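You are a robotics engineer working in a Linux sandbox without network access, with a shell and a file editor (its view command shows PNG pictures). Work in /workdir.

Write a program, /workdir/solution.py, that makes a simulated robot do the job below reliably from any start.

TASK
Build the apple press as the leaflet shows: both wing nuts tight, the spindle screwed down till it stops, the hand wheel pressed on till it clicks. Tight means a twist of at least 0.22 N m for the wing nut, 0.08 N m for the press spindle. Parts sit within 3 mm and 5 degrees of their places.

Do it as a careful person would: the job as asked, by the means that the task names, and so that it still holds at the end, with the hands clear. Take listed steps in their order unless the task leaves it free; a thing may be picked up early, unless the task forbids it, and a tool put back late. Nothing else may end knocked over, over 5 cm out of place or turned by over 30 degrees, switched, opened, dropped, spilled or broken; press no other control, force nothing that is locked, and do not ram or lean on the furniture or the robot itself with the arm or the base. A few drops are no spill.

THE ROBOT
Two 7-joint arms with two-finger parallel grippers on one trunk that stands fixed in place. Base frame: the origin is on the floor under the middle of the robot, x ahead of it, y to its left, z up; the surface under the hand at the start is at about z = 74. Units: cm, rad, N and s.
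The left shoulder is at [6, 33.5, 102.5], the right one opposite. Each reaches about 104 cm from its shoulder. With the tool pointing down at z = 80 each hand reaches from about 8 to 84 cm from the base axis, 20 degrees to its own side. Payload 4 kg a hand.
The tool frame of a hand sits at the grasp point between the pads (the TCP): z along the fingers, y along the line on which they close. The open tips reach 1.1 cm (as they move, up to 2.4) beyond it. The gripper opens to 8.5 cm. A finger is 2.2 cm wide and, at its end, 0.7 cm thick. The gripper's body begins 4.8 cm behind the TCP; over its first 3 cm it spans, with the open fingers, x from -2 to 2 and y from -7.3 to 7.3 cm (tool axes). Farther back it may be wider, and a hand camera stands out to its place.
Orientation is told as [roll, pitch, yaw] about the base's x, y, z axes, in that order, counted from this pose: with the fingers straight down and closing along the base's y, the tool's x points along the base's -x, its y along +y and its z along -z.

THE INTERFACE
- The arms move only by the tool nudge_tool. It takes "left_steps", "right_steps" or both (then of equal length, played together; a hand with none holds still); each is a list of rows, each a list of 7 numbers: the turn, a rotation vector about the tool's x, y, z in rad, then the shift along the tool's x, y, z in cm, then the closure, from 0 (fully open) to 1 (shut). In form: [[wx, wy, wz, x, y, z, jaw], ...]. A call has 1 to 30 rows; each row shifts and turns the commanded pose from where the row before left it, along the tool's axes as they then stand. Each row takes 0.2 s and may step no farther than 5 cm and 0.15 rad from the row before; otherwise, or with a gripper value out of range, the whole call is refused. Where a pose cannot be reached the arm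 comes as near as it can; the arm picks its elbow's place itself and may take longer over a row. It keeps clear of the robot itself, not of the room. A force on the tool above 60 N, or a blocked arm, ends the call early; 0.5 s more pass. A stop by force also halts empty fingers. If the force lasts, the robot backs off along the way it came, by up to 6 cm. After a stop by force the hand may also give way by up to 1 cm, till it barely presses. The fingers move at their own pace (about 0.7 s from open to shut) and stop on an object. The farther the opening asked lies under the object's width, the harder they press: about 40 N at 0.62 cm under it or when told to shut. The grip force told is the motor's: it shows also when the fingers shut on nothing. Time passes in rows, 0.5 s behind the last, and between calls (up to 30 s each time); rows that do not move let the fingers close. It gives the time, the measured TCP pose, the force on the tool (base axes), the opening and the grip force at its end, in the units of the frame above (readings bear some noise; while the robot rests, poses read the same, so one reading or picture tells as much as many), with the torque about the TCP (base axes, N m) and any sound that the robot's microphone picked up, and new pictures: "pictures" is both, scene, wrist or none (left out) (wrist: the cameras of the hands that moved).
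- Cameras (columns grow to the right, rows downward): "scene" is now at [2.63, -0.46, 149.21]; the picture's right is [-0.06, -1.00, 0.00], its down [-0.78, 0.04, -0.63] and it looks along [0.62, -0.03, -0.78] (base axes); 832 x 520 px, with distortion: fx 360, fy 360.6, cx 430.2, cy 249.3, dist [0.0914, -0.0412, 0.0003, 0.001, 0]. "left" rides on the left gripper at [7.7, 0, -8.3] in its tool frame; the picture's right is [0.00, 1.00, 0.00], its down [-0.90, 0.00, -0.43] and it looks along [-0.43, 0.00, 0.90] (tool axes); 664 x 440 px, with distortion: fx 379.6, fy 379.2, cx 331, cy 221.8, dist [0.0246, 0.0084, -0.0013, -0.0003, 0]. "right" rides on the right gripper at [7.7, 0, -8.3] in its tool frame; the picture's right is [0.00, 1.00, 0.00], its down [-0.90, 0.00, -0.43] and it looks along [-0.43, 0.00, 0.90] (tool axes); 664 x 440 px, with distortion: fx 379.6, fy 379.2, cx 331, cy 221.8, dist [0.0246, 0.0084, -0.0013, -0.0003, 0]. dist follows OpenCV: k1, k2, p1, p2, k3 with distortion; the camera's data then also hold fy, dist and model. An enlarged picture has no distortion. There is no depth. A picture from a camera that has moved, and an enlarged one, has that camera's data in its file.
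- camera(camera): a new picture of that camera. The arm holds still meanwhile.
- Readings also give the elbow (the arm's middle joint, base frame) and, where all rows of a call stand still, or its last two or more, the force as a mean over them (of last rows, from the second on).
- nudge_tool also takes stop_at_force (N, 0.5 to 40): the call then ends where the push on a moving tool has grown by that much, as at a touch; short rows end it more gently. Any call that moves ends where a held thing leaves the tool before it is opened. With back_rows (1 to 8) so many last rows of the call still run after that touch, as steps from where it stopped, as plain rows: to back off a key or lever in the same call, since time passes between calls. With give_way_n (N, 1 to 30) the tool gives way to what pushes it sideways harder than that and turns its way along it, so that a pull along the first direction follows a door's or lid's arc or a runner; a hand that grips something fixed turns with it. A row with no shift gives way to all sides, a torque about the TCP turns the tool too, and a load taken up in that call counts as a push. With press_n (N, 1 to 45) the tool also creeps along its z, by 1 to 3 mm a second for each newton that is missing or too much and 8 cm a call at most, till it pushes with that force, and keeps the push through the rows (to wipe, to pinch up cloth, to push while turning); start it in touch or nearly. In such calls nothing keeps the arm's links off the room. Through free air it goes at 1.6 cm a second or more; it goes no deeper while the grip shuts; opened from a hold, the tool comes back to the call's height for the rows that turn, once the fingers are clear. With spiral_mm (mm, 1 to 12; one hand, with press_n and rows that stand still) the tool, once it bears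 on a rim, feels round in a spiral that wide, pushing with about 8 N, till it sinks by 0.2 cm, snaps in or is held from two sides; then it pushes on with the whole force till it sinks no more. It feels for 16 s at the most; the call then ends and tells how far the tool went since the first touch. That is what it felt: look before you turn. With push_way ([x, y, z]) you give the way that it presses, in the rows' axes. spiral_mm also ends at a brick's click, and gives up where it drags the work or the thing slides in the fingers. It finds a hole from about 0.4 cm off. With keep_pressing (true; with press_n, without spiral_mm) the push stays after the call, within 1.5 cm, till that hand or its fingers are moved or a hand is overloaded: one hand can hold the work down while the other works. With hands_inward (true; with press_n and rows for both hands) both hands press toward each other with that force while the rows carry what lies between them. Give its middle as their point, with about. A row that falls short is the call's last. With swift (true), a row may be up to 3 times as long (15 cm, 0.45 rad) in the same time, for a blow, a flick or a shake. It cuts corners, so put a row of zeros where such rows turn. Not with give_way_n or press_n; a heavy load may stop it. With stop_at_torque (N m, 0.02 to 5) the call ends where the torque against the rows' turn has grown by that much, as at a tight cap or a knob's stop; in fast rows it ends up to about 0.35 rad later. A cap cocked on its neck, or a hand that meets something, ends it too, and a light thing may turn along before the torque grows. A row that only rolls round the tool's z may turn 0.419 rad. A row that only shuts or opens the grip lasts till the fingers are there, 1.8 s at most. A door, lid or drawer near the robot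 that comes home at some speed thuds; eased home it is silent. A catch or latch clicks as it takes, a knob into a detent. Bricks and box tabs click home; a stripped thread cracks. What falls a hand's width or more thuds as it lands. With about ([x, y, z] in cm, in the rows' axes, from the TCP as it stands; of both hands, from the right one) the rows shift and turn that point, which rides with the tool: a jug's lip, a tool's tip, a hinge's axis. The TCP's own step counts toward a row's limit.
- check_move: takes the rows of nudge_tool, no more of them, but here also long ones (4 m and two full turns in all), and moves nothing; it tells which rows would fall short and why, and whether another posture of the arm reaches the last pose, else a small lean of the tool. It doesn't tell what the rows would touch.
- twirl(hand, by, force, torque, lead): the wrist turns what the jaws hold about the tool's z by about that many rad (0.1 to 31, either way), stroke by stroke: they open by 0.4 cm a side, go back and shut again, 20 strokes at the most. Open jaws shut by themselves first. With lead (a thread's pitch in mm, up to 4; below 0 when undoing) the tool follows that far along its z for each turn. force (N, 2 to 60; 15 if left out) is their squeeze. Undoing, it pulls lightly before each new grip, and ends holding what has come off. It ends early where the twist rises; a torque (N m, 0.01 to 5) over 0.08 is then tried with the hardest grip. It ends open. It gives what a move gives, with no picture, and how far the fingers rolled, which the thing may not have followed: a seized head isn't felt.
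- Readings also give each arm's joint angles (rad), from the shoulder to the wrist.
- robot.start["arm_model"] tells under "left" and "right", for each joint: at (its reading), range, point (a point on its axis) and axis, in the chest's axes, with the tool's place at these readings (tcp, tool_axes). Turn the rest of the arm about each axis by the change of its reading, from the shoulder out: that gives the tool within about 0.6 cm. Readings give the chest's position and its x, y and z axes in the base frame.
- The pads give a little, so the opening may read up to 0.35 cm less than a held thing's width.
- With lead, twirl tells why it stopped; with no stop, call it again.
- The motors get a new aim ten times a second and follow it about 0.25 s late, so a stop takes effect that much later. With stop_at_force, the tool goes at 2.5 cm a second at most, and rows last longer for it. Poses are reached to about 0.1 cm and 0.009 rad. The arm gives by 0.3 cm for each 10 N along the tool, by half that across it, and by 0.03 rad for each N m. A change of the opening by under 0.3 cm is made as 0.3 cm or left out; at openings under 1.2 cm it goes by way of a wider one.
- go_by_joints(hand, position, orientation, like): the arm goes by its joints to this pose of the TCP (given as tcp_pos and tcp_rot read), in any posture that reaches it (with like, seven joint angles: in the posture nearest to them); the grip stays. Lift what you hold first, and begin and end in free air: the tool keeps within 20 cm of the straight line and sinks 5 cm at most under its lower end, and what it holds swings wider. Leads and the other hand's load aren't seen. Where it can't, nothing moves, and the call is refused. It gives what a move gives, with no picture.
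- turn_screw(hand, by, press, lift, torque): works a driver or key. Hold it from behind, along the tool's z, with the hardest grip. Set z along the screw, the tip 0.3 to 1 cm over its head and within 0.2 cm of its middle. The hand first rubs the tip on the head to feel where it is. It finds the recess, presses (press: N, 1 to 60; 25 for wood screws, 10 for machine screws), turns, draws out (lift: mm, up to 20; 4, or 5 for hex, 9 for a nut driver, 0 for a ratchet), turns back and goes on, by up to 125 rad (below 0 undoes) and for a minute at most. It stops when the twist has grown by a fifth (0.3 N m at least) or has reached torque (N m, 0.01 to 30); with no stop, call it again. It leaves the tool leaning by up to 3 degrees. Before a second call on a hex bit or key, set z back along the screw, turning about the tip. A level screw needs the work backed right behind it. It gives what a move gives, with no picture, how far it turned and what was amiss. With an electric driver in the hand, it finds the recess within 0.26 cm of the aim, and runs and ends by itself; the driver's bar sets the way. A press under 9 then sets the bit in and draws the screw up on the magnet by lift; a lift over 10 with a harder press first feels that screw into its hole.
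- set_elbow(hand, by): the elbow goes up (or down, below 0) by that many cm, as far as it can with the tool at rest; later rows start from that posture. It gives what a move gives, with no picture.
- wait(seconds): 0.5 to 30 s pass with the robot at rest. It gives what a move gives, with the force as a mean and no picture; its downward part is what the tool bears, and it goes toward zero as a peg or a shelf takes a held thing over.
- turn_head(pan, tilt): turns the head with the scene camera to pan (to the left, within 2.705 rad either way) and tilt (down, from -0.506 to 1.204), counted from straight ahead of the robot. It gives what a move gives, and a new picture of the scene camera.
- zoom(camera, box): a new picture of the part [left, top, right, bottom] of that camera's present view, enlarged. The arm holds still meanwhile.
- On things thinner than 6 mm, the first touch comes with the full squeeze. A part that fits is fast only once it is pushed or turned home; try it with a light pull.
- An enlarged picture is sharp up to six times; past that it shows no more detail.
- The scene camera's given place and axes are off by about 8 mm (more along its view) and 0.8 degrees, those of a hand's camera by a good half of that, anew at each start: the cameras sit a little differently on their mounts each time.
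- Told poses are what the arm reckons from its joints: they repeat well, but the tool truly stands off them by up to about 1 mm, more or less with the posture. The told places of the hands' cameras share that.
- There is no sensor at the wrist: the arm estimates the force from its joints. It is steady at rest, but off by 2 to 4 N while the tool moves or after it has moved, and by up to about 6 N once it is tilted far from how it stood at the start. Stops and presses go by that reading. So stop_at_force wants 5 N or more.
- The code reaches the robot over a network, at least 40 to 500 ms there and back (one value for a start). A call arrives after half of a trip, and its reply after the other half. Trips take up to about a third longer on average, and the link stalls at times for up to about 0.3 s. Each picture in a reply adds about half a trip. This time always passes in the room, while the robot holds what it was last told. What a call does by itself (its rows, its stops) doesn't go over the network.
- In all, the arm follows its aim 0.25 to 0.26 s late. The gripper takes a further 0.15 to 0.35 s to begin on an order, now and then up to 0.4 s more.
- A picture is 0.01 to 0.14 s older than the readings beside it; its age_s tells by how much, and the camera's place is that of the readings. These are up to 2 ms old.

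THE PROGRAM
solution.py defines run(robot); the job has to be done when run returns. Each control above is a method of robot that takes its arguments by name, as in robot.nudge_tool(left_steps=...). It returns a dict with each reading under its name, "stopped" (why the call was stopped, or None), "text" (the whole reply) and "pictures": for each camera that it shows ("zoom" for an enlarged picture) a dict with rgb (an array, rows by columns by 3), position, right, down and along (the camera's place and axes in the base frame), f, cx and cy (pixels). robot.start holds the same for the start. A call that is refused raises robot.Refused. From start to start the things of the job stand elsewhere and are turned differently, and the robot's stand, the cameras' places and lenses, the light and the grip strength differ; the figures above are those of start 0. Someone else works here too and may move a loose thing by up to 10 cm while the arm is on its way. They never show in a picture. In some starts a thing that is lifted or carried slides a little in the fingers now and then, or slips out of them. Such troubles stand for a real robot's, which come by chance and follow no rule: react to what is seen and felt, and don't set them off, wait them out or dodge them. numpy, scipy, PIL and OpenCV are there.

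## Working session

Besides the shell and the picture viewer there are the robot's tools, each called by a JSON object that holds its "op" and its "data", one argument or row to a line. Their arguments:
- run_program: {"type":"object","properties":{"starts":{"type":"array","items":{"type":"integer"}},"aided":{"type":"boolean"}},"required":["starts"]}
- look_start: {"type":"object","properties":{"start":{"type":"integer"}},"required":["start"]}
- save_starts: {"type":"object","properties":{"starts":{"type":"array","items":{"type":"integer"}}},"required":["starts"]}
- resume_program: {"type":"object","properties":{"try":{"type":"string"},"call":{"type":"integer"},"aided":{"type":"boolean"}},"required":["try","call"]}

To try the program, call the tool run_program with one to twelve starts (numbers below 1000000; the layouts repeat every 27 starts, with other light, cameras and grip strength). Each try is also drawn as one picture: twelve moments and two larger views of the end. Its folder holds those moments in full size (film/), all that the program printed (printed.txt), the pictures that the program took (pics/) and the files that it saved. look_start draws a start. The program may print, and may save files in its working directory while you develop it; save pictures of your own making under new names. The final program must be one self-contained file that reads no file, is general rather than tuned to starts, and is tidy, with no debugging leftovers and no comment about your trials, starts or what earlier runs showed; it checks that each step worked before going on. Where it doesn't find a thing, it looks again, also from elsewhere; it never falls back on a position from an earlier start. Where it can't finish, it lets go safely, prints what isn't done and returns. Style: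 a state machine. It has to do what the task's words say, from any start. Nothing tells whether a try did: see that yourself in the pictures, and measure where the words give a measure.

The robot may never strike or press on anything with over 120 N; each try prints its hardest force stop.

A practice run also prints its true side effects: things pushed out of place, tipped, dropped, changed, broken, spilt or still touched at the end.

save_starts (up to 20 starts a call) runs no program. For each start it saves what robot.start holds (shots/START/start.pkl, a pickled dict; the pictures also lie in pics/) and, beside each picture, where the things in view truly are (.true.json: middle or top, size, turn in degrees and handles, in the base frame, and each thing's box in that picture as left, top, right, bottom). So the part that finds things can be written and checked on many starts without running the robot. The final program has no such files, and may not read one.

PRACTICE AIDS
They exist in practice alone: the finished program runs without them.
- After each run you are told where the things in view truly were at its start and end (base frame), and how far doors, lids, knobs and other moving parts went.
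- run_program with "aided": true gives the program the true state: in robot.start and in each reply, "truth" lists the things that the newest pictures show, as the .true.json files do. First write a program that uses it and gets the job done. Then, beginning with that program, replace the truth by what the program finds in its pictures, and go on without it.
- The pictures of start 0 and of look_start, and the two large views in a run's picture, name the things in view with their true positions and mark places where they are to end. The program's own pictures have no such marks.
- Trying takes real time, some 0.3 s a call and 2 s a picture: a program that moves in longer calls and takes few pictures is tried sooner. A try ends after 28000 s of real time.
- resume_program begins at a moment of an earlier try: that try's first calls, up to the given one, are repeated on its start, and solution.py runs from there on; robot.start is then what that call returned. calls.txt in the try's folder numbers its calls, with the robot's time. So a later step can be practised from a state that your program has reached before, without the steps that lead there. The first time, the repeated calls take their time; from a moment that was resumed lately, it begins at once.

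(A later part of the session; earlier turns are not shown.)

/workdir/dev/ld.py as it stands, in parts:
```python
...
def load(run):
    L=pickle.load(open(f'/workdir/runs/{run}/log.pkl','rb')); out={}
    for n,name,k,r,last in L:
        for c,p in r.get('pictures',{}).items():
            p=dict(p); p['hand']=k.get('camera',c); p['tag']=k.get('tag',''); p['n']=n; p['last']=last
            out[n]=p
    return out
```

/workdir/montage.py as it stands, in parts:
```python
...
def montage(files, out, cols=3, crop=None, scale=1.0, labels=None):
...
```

View /workdir/tmp/m1.png

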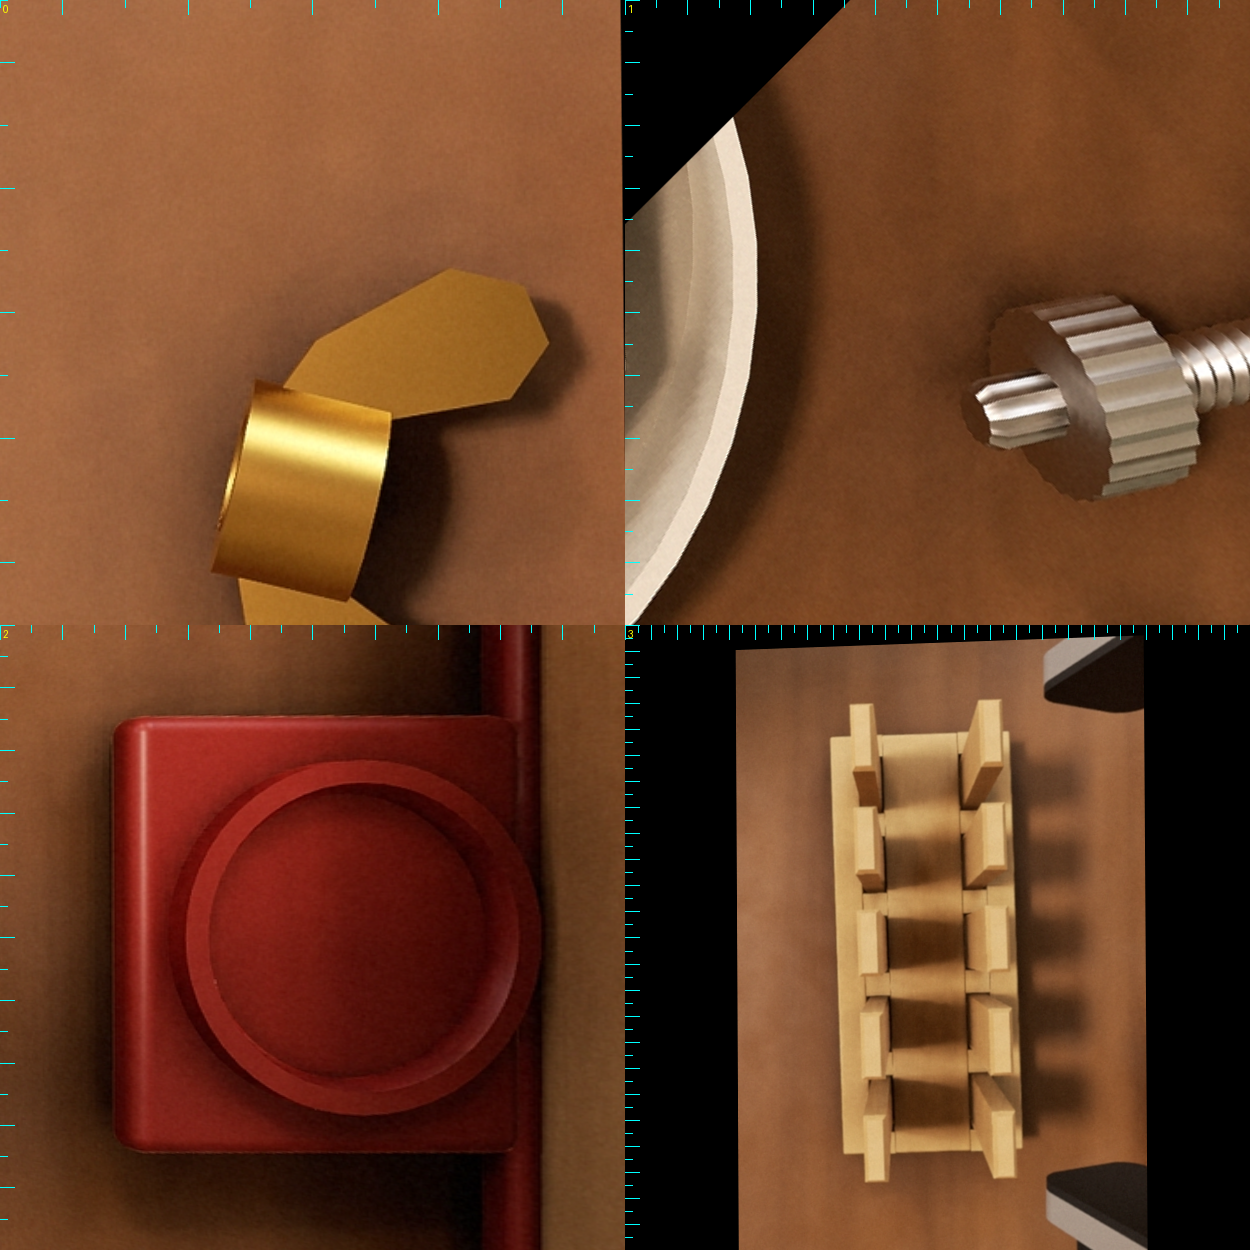

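```bash
cd /workdir && ls -la . dev tmp runs && cat dev/lib0.py
```

```text
.:
total 48
drwxr-xr-x  8 agent agent 4096 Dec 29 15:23 .
drwxr-xr-x 22 root  root  4096 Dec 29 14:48 ..
drwxr-xr-x  2 agent agent 4096 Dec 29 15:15 dev
-rw-r--r--  1 agent agent  855 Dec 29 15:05 montage.py
drwxr-xr-x  2 agent agent 4096 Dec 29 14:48 pics
drwxr-xr-x  9 agent agent 4096 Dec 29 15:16 runs
drwxr-xr-x 29 agent agent 4096 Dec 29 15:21 shots
-rw-r--r--  1 agent agent 5642 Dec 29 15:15 solution.py
drwxr-xr-x  3 agent agent 4096 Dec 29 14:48 start0
drwxr-xr-x  2 agent agent 4096 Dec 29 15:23 tmp

dev:
total 40
drwxr-xr-x 2 agent agent 4096 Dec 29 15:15 .
drwxr-xr-x 8 agent agent 4096 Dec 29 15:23 ..
-rw-r--r-- 1 agent agent 3163 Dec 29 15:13 ba.py
-rw-r--r-- 1 agent agent 1117 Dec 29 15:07 e1.py
-rw-r--r-- 1 agent agent 2488 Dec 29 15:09 e2.py
-rw-r--r-- 1 agent agent 1323 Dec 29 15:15 e3.py
-rw-r--r-- 1 agent agent  392 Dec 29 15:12 ld.py
-rw-r--r-- 1 agent agent 4319 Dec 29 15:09 lib0.py
-rw-r--r-- 1 agent agent 3031 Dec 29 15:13 meas.py

runs:
total 36
drwxr-xr-x 9 agent agent 4096 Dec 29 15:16 .
drwxr-xr-x 8 agent agent 4096 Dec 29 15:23 ..
drwxr-xr-x 4 agent agent 4096 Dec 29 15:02 001_start0
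drwxr-xr-x 4 agent agent 4096 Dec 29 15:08 003_start0
drwxr-xr-x 4 agent agent 4096 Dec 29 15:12 004_start0
drwxr-xr-x 4 agent agent 4096 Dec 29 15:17 005_start1
drwxr-xr-x 4 agent agent 4096 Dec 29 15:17 005_start2
drwxr-xr-x 4 agent agent 4096 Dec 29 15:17 005_start3
drwxr-xr-x 4 agent agent 4096 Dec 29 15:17 005_start7

tmp:
total 11484
drwxr-xr-x 2 agent agent    4096 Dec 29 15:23 .
drwxr-xr-x 8 agent agent    4096 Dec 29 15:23 ..
-rw-r--r-- 1 agent agent  722876 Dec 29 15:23 a.png
-rw-r--r-- 1 agent agent 1376485 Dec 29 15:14 b.png
-rw-r--r-- 1 agent agent     805 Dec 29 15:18 ba.pkl
-rw-r--r-- 1 agent agent  906392 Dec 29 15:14 c.png
-rw-r--r-- 1 agent agent    1168 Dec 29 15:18 fing.pkl
-rw-r--r-- 1 agent agent    2984 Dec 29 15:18 fing.py
-rw-r--r-- 1 agent agent 2622843 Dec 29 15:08 m.png
-rw-r--r-- 1 agent agent 1418044 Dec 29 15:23 m1.png
-rw-r--r-- 1 agent agent 2144270 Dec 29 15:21 m2.png
-rw-r--r-- 1 agent agent 2510871 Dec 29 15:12 m3.png
-rw-r--r-- 1 agent agent    1188 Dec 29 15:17 t.py
-rw-r--r-- 1 agent agent     659 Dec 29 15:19 t2.py
-rw-r--r-- 1 agent agent    1413 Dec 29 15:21 t3.py
-rw-r--r-- 1 agent agent    1698 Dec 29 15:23 t4.py
import numpy as np, pickle, time
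from scipy.spatial.transform import Rotation as Rot
R0=np.diag([-1.,1.,-1.])
def rpy(r=0,p=0,y=0): return Rot.from_euler('xyz',[r,p,y]).as_matrix()@R0
def rotv(v): return Rot.from_rotvec(v).as_matrix()
def logR(R): return Rot.from_matrix(R).as_rotvec()
class Dev:
    def __init__(s,robot):
        s.r=robot; s.last=dict(robot.start); s.log=[]; s.jaw={'left':0.,'right':0.}; s.n=0
    def call(s,name,**k):
        t=time.time(); r=getattr(s.r,name)(**k); s.n+=1
        s.last.update({a:b for a,b in r.items()})
        s.log.append((s.n,name,dict(k),{a:(b if a!='pictures' else {c:dict(d) for c,d in b.items()}) for a,b in r.items()},{a:b for a,b in s.last.items() if a not in('pictures','text','arm_model','truth')}))
        return r
    def pose(s,h): return np.array(s.last[h+'_tcp_pos']), rpy(*s.last[h+'_tcp_rot'])
    def rows(s,p0,Ra,p1,Rb,jaw,step=3.,rs=0.14):
        w=logR(Ra.T@Rb); n=max(1,int(np.ceil(max(np.linalg.norm(p1-p0)/step,np.linalg.norm(w)/rs))))
        out=[]; R=Ra
        for i in range(n):
            out.append([*map(float,w/n),*map(float,R.T@(p1-p0)/n),float(jaw)]); R=R@rotv(w/n)
        return out
    def go(s,h,p,R=None,jaw=None,step=3.,rs=0.14,show=True,**k):
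        p0,Ra=s.pose(h)
        if R is None: R=Ra
        if jaw is not None: s.jaw[h]=jaw
        rows=s.rows(p0,Ra,np.array(p,float),R,s.jaw[h],step,rs)
        while rows:
            r=s.call('nudge_tool',**{h+'_steps':rows[:30]},**k); rows=rows[30:]
            if r['stopped']: break
        p1,Rb=s.pose(h)
        if show: print(s.n,h,'t',r['clock'],'at',p1,'err',np.round(p1-p,2),np.round(logR(Rb@R.T),4),'F',r[h+'_contact_force'],'gap',r[h+'_finger_gap'],r[h+'_grip_force'],'q',r[h+'_joint angles'],r['stopped'])
        return r
    def save(s): pickle.dump(s.log,open('log.pkl','wb'))
class Kin:
    def __init__(s,start,h):
        m=start['arm_model'][h]; c=np.array(start['chest position']); A=np.array(start['chest axes']).T
        s.q0=np.array(m['at']); s.lim=np.array(m['range'])
        s.pt=np.array(m['point'])@A.T+c; ax=np.array(m['axis'])@A.T; s.ax=ax/np.linalg.norm(ax,axis=1)[:,None]
        s.p=A@np.array(m['tcp'])+c; s.R=Rot.from_matrix(A@np.array(m['tool_axes']).T).as_matrix()
    def fk(s,q):
        R=np.eye(3); t=np.zeros(3); P=[];Ax=[]
        for i in range(7):
            p=R@s.pt[i]+t; a=R@s.ax[i]; P.append(p); Ax.append(a)
            M=rotv(a*(q[i]-s.q0[i])); R=M@R; t=M@(t-p)+p
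        return R@s.p+t,R@s.R,np.array(P),np.array(Ax)
    def ik(s,q,p,R,it=60):
        q=np.array(q,float)
        for _ in range(it):
            p0,Ra,P,Ax=s.fk(q); e=np.r_[(p-p0)/30,logR(R@Ra.T)]
            if np.abs(e).max()<1e-4: break
            J=np.vstack([np.cross(Ax,p0-P).T/30,Ax.T])
            dq=J.T@np.linalg.solve(J@J.T+1e-3*np.eye(6),e); dq*=min(1,0.3/np.abs(dq).max())
            q=q+dq; q[:6]=np.clip(q[:6],s.lim[:6,0],s.lim[:6,1])
        return q,np.abs(e).max()
CAM_P=np.array([7.7,0,-8.3]); CAM_R=np.array([[0,1,0],[-0.9022,0,-0.4313],[-0.4313,0,0.9022]]).T
def view_pose(target,dist,R):
    "TCP position which puts the target on the camera axis at dist"
    return np.array(target)-R@(CAM_P+CAM_R[:,2]*dist)
def box_at(pic,P,half):
    C=np.array([pic['right'],pic['down'],pic['along']]); v=C@(np.array(P)-pic['position']); u=pic['f']*v[0]/v[2]+pic['cx']; w=pic['f']*v[1]/v[2]+pic['cy']; k=half*pic['f']/v[2]
    k=max(k,37); kx=k*1.5
    u=np.clip(u,kx,664-kx); w=np.clip(w,k,440-k)
    return [int(u-kx),int(w-k),int(u+kx),int(w+k)]
def nominal_pic(d,h):
    p,R=d.pose(h); C=R@CAM_R
    return dict(position=p+R@CAM_P,right=C[:,0],down=C[:,1],along=C[:,2],f=379.6,cx=331,cy=221.8)
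def shot(d,h,target,dist,r,half=None,tag='',safe=None,full=False):
    R=rpy(*r); p=view_pose(target,dist,R)
    if safe:
        p0,Ra=d.pose(h); d.go(h,[p0[0],p0[1],max(safe,p0[2])],show=False); d.go(h,[p[0],p[1],max(safe,p[2])],R,show=False)
    d.go(h,p,R,show=False); d.go(h,p,R,show=False)
    p1,Rb=d.pose(h)
    if half is None or full: d.call('camera',camera=h); d.log[-1][2]['tag']=tag
    if half is not None: d.call('zoom',camera=h,box=box_at(nominal_pic(d,h),target,half)); d.log[-1][2]['tag']=tag
    print(d.n,tag,'tcp',np.round(p,1),'err',np.round(np.linalg.norm(p1-p),2),np.round(np.linalg.norm(logR(Rb@R.T)),3),d.last['stopped'])
```

```bash
cd /workdir && cat dev/ld.py dev/ba.py dev/meas.py montage.py; cat tmp/fing.py
```

```text
import pickle, numpy as np, sys
sys.path.insert(0,'/workdir')
from montage import montage
def load(run):
    L=pickle.load(open(f'/workdir/runs/{run}/log.pkl','rb')); out={}
    for n,name,k,r,last in L:
        for c,p in r.get('pictures',{}).items():
            p=dict(p); p['hand']=k.get('camera',c); p['tag']=k.get('tag',''); p['n']=n; p['last']=last
            out[n]=p
    return out
import numpy as np, cv2
from scipy.spatial.transform import Rotation as Rot
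from scipy.optimize import least_squares
def rotv(v): return Rot.from_rotvec(v).as_matrix()
class Cam:
    def __init__(s,p,corr=np.zeros(6)):
        s.pic=p; C=Rot.from_matrix(np.array([p['right'],p['down'],p['along']]).T).as_matrix(); s.C0=C; s.p0=np.array(p['position'],float)
        s.K=np.array([[p['f'],0,p['cx']],[0,p.get('fy',p['f']),p['cy']],[0,0,1]]); s.d=np.array(p.get('dist',np.zeros(5)),float); s.set(corr)
    def set(s,c): s.C=s.C0@rotv(c[:3]); s.p=s.p0+s.C0@c[3:]; return s
    def norm(s,uv): return cv2.undistortPoints(np.asarray(uv,float).reshape(-1,1,2),s.K,s.d).reshape(-1,2)
    def ray(s,uv):
        n=s.norm(uv); r=np.c_[n,np.ones(len(n))]@s.C.T; return r/np.linalg.norm(r,axis=1)[:,None]
    def proj(s,P):
        v=(np.asarray(P,float).reshape(-1,3)-s.p)@s.C
        return cv2.projectPoints(v,np.zeros(3),np.zeros(3),s.K,s.d)[0].reshape(-1,2)
    def plane(s,uv,z):
        r=s.ray(uv); return s.p+r*((z-s.p[2])/r[:,2])[:,None]
def tri(cams,uvs):
    A=np.zeros((3,3)); b=np.zeros(3)
    for c,uv in zip(cams,uvs):
        r=c.ray(uv)[0]; M=np.eye(3)-np.outer(r,r); A+=M; b+=M@c.p
    X=np.linalg.solve(A,b); return X,[np.round(c.proj(X)[0]-uv,1) for c,uv in zip(cams,uvs)]
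def matches(pics):
    sift=cv2.SIFT_create(3000,contrastThreshold=0.015); F=[]
    for p in pics:
        g=cv2.cvtColor(p['rgb'],cv2.COLOR_RGB2GRAY); k,d=sift.detectAndCompute(g,None); F.append((np.array([a.pt for a in k])-0.25,d))
    out=[]; bf=cv2.BFMatcher()
    for i in range(len(pics)):
        for j in range(i):
            m=[a for a,b in bf.knnMatch(F[i][1],F[j][1],k=2) if a.distance<0.8*b.distance]
            if len(m)<8: continue
            a=F[i][0][[x.queryIdx for x in m]]; b=F[j][0][[x.trainIdx for x in m]]
            ci,cj=Cam(pics[i]),Cam(pics[j]); ra,rb=ci.ray(a),cj.ray(b)
            base=cj.p-ci.p
            if np.linalg.norm(base)<3: continue
            n=np.cross(ra,rb); s=np.linalg.norm(n,axis=1); dist=(n@base)/s; t=np.einsum('ij,ij->i',np.cross(base,rb),n)/s**2
            X=ci.p+ra*t[:,None]
            ok=(np.abs(dist)<1.2)&(t>15)&(X[:,2]>70)&(X[:,2]<100)&(np.linalg.norm(a-b,axis=1)>5)
            if ok.sum()>=6: out.append((i,j,ci.norm(a[ok]),cj.norm(b[ok])))
    return out
def calib(pics,M=None,free=False):
    M=M or matches(pics); cams=[Cam(p) for p in pics]; n=len(pics)
    def res(x):
        for k,c in enumerate(cams): c.set(x[:6]+(x[6+6*k:12+6*k] if free else 0))
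        R=[]
        for i,j,a,b in M:
            ra=np.c_[a,np.ones(len(a))]@cams[i].C.T; rb=np.c_[b,np.ones(len(a))]@cams[j].C.T
            t=cams[j].p-cams[i].p; t=t/np.linalg.norm(t); na=np.cross(t,ra); nb=np.cross(t,rb)
            R.append(380*np.einsum('ij,ij->i',na,rb)/np.sqrt((na**2).sum(1)+(nb**2).sum(1)))
        R.append(x[:6]/np.array([.01]*3+[.5]*3)*.3)
        if free: R.append((x[6:].reshape(-1,6)/np.array([.001]*3+[.05]*3)).ravel()*.3)
        return np.concatenate(R)
    x=np.zeros(6+6*n*free)
    for sc in (3,1,0.4): x=least_squares(res,x,loss='cauchy',f_scale=sc,x_scale='jac').x
    r=res(x); return x,np.median(np.abs(r)),len(r)
import sys; sys.path.insert(0,'/workdir/dev')
from ld import *; from ba import *
from PIL import Image
np.set_printoptions(precision=3,suppress=True,linewidth=150)
def circ(c,r,a0=0,a1=2*np.pi,n=60):
    a=np.linspace(a0,a1,n,endpoint=False); return np.c_[c[0]+r*np.cos(a),c[1]+r*np.sin(a),np.full(n,c[2])],np.c_[-np.sin(a),np.cos(a),0*a]
def seg(a,b,n=12,m=0.1):
    a=np.array(a,float);b=np.array(b,float); t=np.linspace(m,1-m,n)[:,None]; return a+(b-a)*t,np.tile((b-a)/np.linalg.norm(b-a),(n,1))
def cat(L): return np.vstack([l[0] for l in L]),np.vstack([l[1] for l in L])
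def place(PT,x,y,z,yaw):
    R=rotv([0,0,yaw]); return PT[0]@R.T+[x,y,z],PT[1]@R.T
def edges(cam,P,T,span):
    if not hasattr(cam,'im'): cam.im=cv2.GaussianBlur(cam.pic['rgb'].astype(np.float32),(0,0),0.8)
    u=cam.proj(P); t=cam.proj(P+0.01*T)-u; t/=np.linalg.norm(t,axis=1)[:,None]+1e-9; n=np.c_[-t[:,1],t[:,0]]
    s=np.arange(-span-1,span+1.01,0.5); prof=0
    for o in (-2,-1,0,1,2):
        g=(u[:,None]+n[:,None]*s[None,:,None]+t[:,None]*o).astype(np.float32); prof=prof+cv2.remap(cam.im,g[...,0],g[...,1],cv2.INTER_LINEAR,borderMode=cv2.BORDER_REPLICATE)/5
    G=np.linalg.norm(prof[:,2:]-prof[:,:-2],axis=2); s=s[1:-1]
    pk=(G[:,1:-1]>=G[:,2:])&(G[:,1:-1]>G[:,:-2]); W=np.minimum(G[:,1:-1],15)*pk*np.exp(-0.5*(s[1:-1]/span*1.5)**2); k=W.argmax(1)+1; i=np.arange(len(u))
    a,b,c=G[i,k-1],G[i,k],G[i,k+1]; d=s[k]+0.25*(a-c)/np.minimum(a-2*b+c,-1e-6)
    H,Wd=cam.im.shape[:2]; ok=(b>3)&(W.max(1)>0)&(u[:,0]>3)&(u[:,0]<Wd-3)&(u[:,1]>3)&(u[:,1]<H-3)
    return u+n*d[:,None],n,ok
def fit(cams,model,par,free,spans=(10,6,4,3,2,2),out=None,shift=False):
    par=dict(par); nc=len(cams); S=np.zeros(2*nc)
    def mk(x): q=dict(par); q.update(zip(free,x)); return q
    x=np.array([par[k] for k in free],float)
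    for sp in spans:
        E=[edges(c,*model(mk(x),c),sp) for c in cams]
        def res(x): return np.concatenate([(((c.proj(model(mk(x),c)[0])-e)*n).sum(1))[ok] for c,(e,n,ok) in zip(cams,E)])
        x=least_squares(res,x,loss='cauchy',f_scale=max(sp/4,0.5)).x
    r=res(x); par=mk(x); print({k:round(float(v),3) for k,v in par.items() if k in free},'med',round(np.median(np.abs(r)),2),'in',(np.abs(r)<1).sum(),'/',sum(len(e[0]) for e in E))
    if out: draw(cams,model,par,out)
    return par
def draw(cams,model,par,out,cols=2):
    ims=[]
    for c in cams:
        im=c.pic['rgb'].copy()
        for u in c.proj(model(par,c)[0]):
            if np.abs(u).max()<5000: cv2.circle(im,(int(u[0]*16),int(u[1]*16)),16,(0,255,255),-1,cv2.LINE_AA,4)
        ims.append(im)
    montage(ims,out,cols)
def ortho(cam,c,z,half,res,yaw=0):
    n=int(2*half/res); g=(np.arange(n)-n/2)*res; X,Y=np.meshgrid(g,-g); R=rotv([0,0,yaw])
    P=np.c_[X.ravel(),Y.ravel(),0*X.ravel()]@R.T+[c[0],c[1],z]; u=cam.proj(P).astype(np.float32).reshape(n,n,2)
    return cv2.remap(cam.pic['rgb'],u[...,0],u[...,1],cv2.INTER_LINEAR)
CORR={'right':np.array([-0.0018,-0.0045,-0.0044,-0.512,-0.12,0.05]),'left':np.array([-0.0155,-0.0015,-0.0013,-0.25,-0.12,0.0])}
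import sys, numpy as np
from PIL import Image, ImageDraw
def montage(files, out, cols=3, crop=None, scale=1.0, labels=None):
    ims=[]
    for i,f in enumerate(files):
        im=Image.open(f).convert('RGB') if isinstance(f,str) else Image.fromarray(f)
        if crop: im=im.crop(crop)
        if scale!=1: im=im.resize((int(im.width*scale),int(im.height*scale)),Image.LANCZOS)
        d=ImageDraw.Draw(im); d.text((3,3),labels[i] if labels else (f[-28:] if isinstance(f,str) else str(i)),fill=(255,255,0))
        ims.append(im)
    w=max(i.width for i in ims); h=max(i.height for i in ims)
    rows=(len(ims)+cols-1)//cols
    M=Image.new('RGB',(w*cols,h*rows))
    for i,im in enumerate(ims): M.paste(im,((i%cols)*w,(i//cols)*h))
    M.save(out)
if __name__=='__main__':
    montage(sys.argv[4:],sys.argv[1],int(sys.argv[2]),None,float(sys.argv[3]))
import sys; sys.path.insert(0,'dev')
from meas import *
import pickle
np.set_printoptions(precision=4,suppress=True,linewidth=170)
ba=pickle.load(open('tmp/ba.pkl','rb'))
def toolR(p): h=p['hand']; return Rot.from_euler('xyz',p['last'][h+'_tcp_rot']).as_matrix()@np.diag([-1,1,-1])
sets=[]
for s in (1,2,3,7):
    P=load(f'005_start{s}')
    for h in ('right','left'):
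        al=[p for p in P.values() if p['hand']==h]
        mp=np.mean([toolR(p).T@(p['position']-p['last'][h+'_tcp_pos']) for p in al],0); mR=Rot.from_matrix(np.mean([toolR(p).T@Cam(p).C0 for p in al],0)).as_matrix()
        cams=[]
        for p in al:
            if p['tag']=='finger':
                q=dict(p); q['position']=mp; q['right'],q['down'],q['along']=mR.T; c=Cam(q,ba[s,h]); c.gap=p['last'][h+'_finger_gap']; cams.append(c)
        sets.append((s,h,cams)); print(s,h,[c.gap for c in cams],mp,cams[0].p)
names=['a','b','zt0','zt1','zt2','zb0','zb1','zb2','g0','g1','g2','toe0','toe1','toe2']
g0=dict(a=0.1,b=0.74,zt0=0.95,zt1=1.98,zt2=2.25,zb0=-2.65,zb1=-1.6,zb2=-1.35,g0=0,g1=0,g2=0,toe0=0,toe1=0,toe2=0)
def model(g,k,gap):
    L=[]; zt=g[f'zt{k}']; zb=g[f'zb{k}']
    for s in (1,-1):
        y=gap/2+g[f'g{k}']; t=g[f'toe{k}']
        for o in (g['a'],g['b']): L.append(seg((1.1,s*(y+o+t*1.8),zb),(1.1,s*(y+o-t*1.8),zt-0.5),24,0.04))
        L.append(seg((1.1,s*(y+.15),zt),(1.1,s*(y+.65),zt),8)); L.append(seg((1.1,s*(y+.15),zb),(1.1,s*(y+.65),zb),8))
    return cat(L)
if __name__=='__main__':
    n=len(sets); x=np.r_[[g0[k] for k in names],np.concatenate([ba[s,h] for s,h,_ in sets])]
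    def unpack(x):
        for i,(s,h,cams) in enumerate(sets):
            for c in cams: c.set(x[14+6*i:20+6*i])
        return dict(zip(names,x))
    for sp in (14,10,7,5,3,2,2):
        g=unpack(x); E=[[edges(c,*model(g,k,c.gap),sp) for k,c in enumerate(cams)] for s,h,cams in sets]
        def res(x):
            g=unpack(x); R=[]
            for i,(s,h,cams) in enumerate(sets):
                for k,c in enumerate(cams):
                    e,nn,ok=E[i][k]; R.append(((c.proj(model(g,k,c.gap)[0])-e)*nn).sum(1)[ok])
                R.append((x[14+6*i:20+6*i]-ba[s,h])/np.array([.003]*3+[.12]*3)*.3)
            R.append([x[10]*100])
            return np.concatenate(R)
        x=least_squares(res,x,loss='cauchy',f_scale=max(sp/5,0.4),x_scale='jac',max_nfev=15).x
        r=res(x); print(sp,np.median(np.abs(r)),(np.abs(r)<.5).mean())
    g=unpack(x); print({k:round(float(v),4) for k,v in g.items()})
    for i,(s,h,cams) in enumerate(sets): print(s,h,x[14+6*i:20+6*i]-ba[s,h],cams[0].p)
    pickle.dump((g,{(s,h):x[14+6*i:20+6*i] for i,(s,h,_) in enumerate(sets)}),open('tmp/fing.pkl','wb'))
    ims=[]
    for i in (3,4):
      for k,c in enumerate(sets[i][2]):
        im=c.pic['rgb'].copy()
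        for u in c.proj(model(g,k,c.gap)[0]): cv2.circle(im,(int(u[0]*16),int(u[1]*16)),12,(0,255,255),-1,cv2.LINE_AA,4)
        ims.append(im)
    montage([ims[0],ims[2],ims[3],ims[4]],'tmp/m1.png',2)
```

View /workdir/start0/pics/000_scene.png

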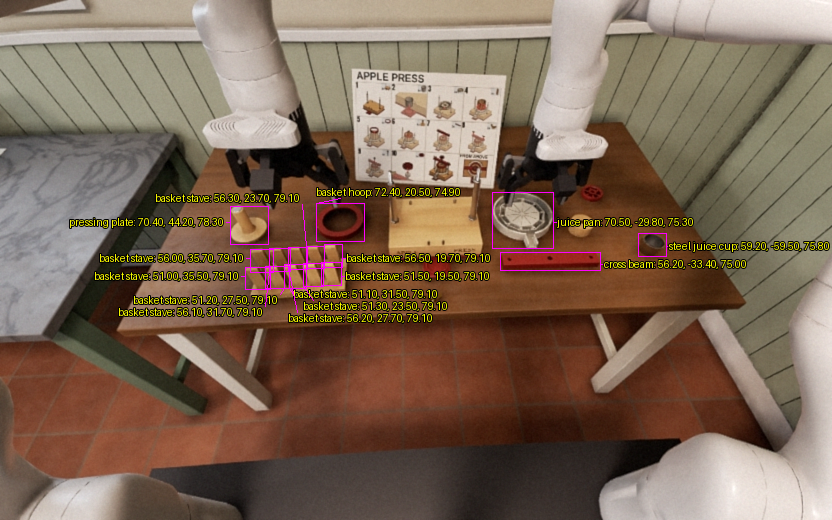

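```bash
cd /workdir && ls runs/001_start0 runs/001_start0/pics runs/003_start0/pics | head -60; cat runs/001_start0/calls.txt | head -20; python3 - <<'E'
import sys; sys.path.insert(0,'dev')
from ld import *
P=load('004_start0')
montage([P[n]['rgb'] for n in (37,43,46,49,52,55)],'tmp/m1.png',2,labels=[str(n) for n in (37,43,46,49,52,55)])
E
```

```text
runs/001_start0:
calls.txt
film
film.png
pics
printed.txt
solution.py

runs/001_start0/pics:
000_left.json
000_left.png
000_right.json
000_right.png
000_scene.json
000_scene.png
001_zoom.json
001_zoom.png
002_zoom.json
002_zoom.png
003_zoom.json
003_zoom.png
004_zoom.json
004_zoom.png
005_zoom.json
005_zoom.png
006_zoom.json
006_zoom.png
007_zoom.json
007_zoom.png
008_zoom.json
008_zoom.png
009_zoom.json
009_zoom.png
010_zoom.json
010_zoom.png

runs/003_start0/pics:
000_left.json
000_left.png
000_right.json
000_right.png
000_scene.json
000_scene.png
002_right.json
002_right.png
006_right.json
006_right.png
010_right.json
010_right.png
012_right.json
012_right.png
013_right.json
013_right.png
014_right.json
014_right.png
016_right.json
016_right.png
017_right.json
017_right.png
018_right.json
1 0.1 s zoom
2 0.2 s zoom
3 0.3 s zoom
4 0.3 s zoom
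5 0.4 s zoom
6 0.5 s zoom
7 0.6 s zoom
8 0.7 s zoom
9 0.8 s zoom
10 0.9 s zoom
```

View /workdir/tmp/m1.png

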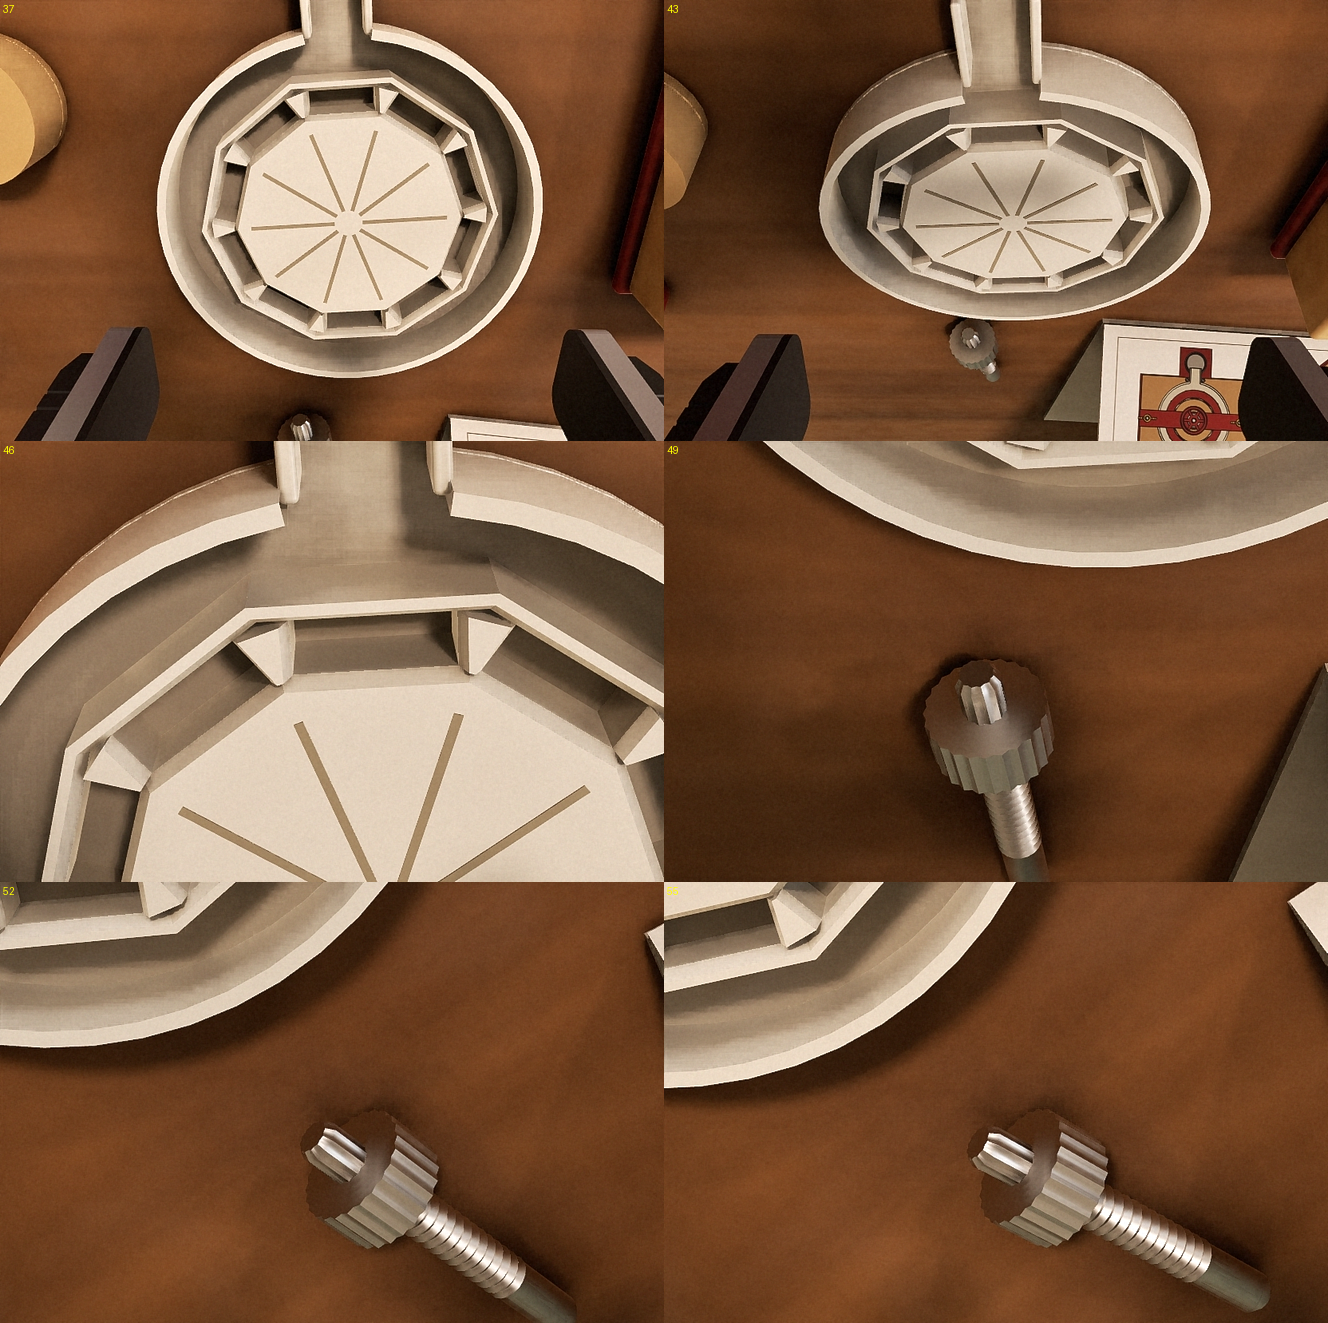

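```bash
cd /workdir && python3 - <<'E'
import sys; sys.path.insert(0,'dev')
from ld import *
P=load('004_start0')
L=(61,70,76,82,88,94,97,102,111,139,145,151)
montage([P[n]['rgb'] for n in L],'tmp/m1.png',3,labels=[str(n) for n in L],scale=0.8)
montage([f'runs/001_start0/pics/{n:03d}_zoom.png' for n in (1,2,3,4)],'tmp/m2.png',2,scale=0.9)
E
```

```text
(no output)
```

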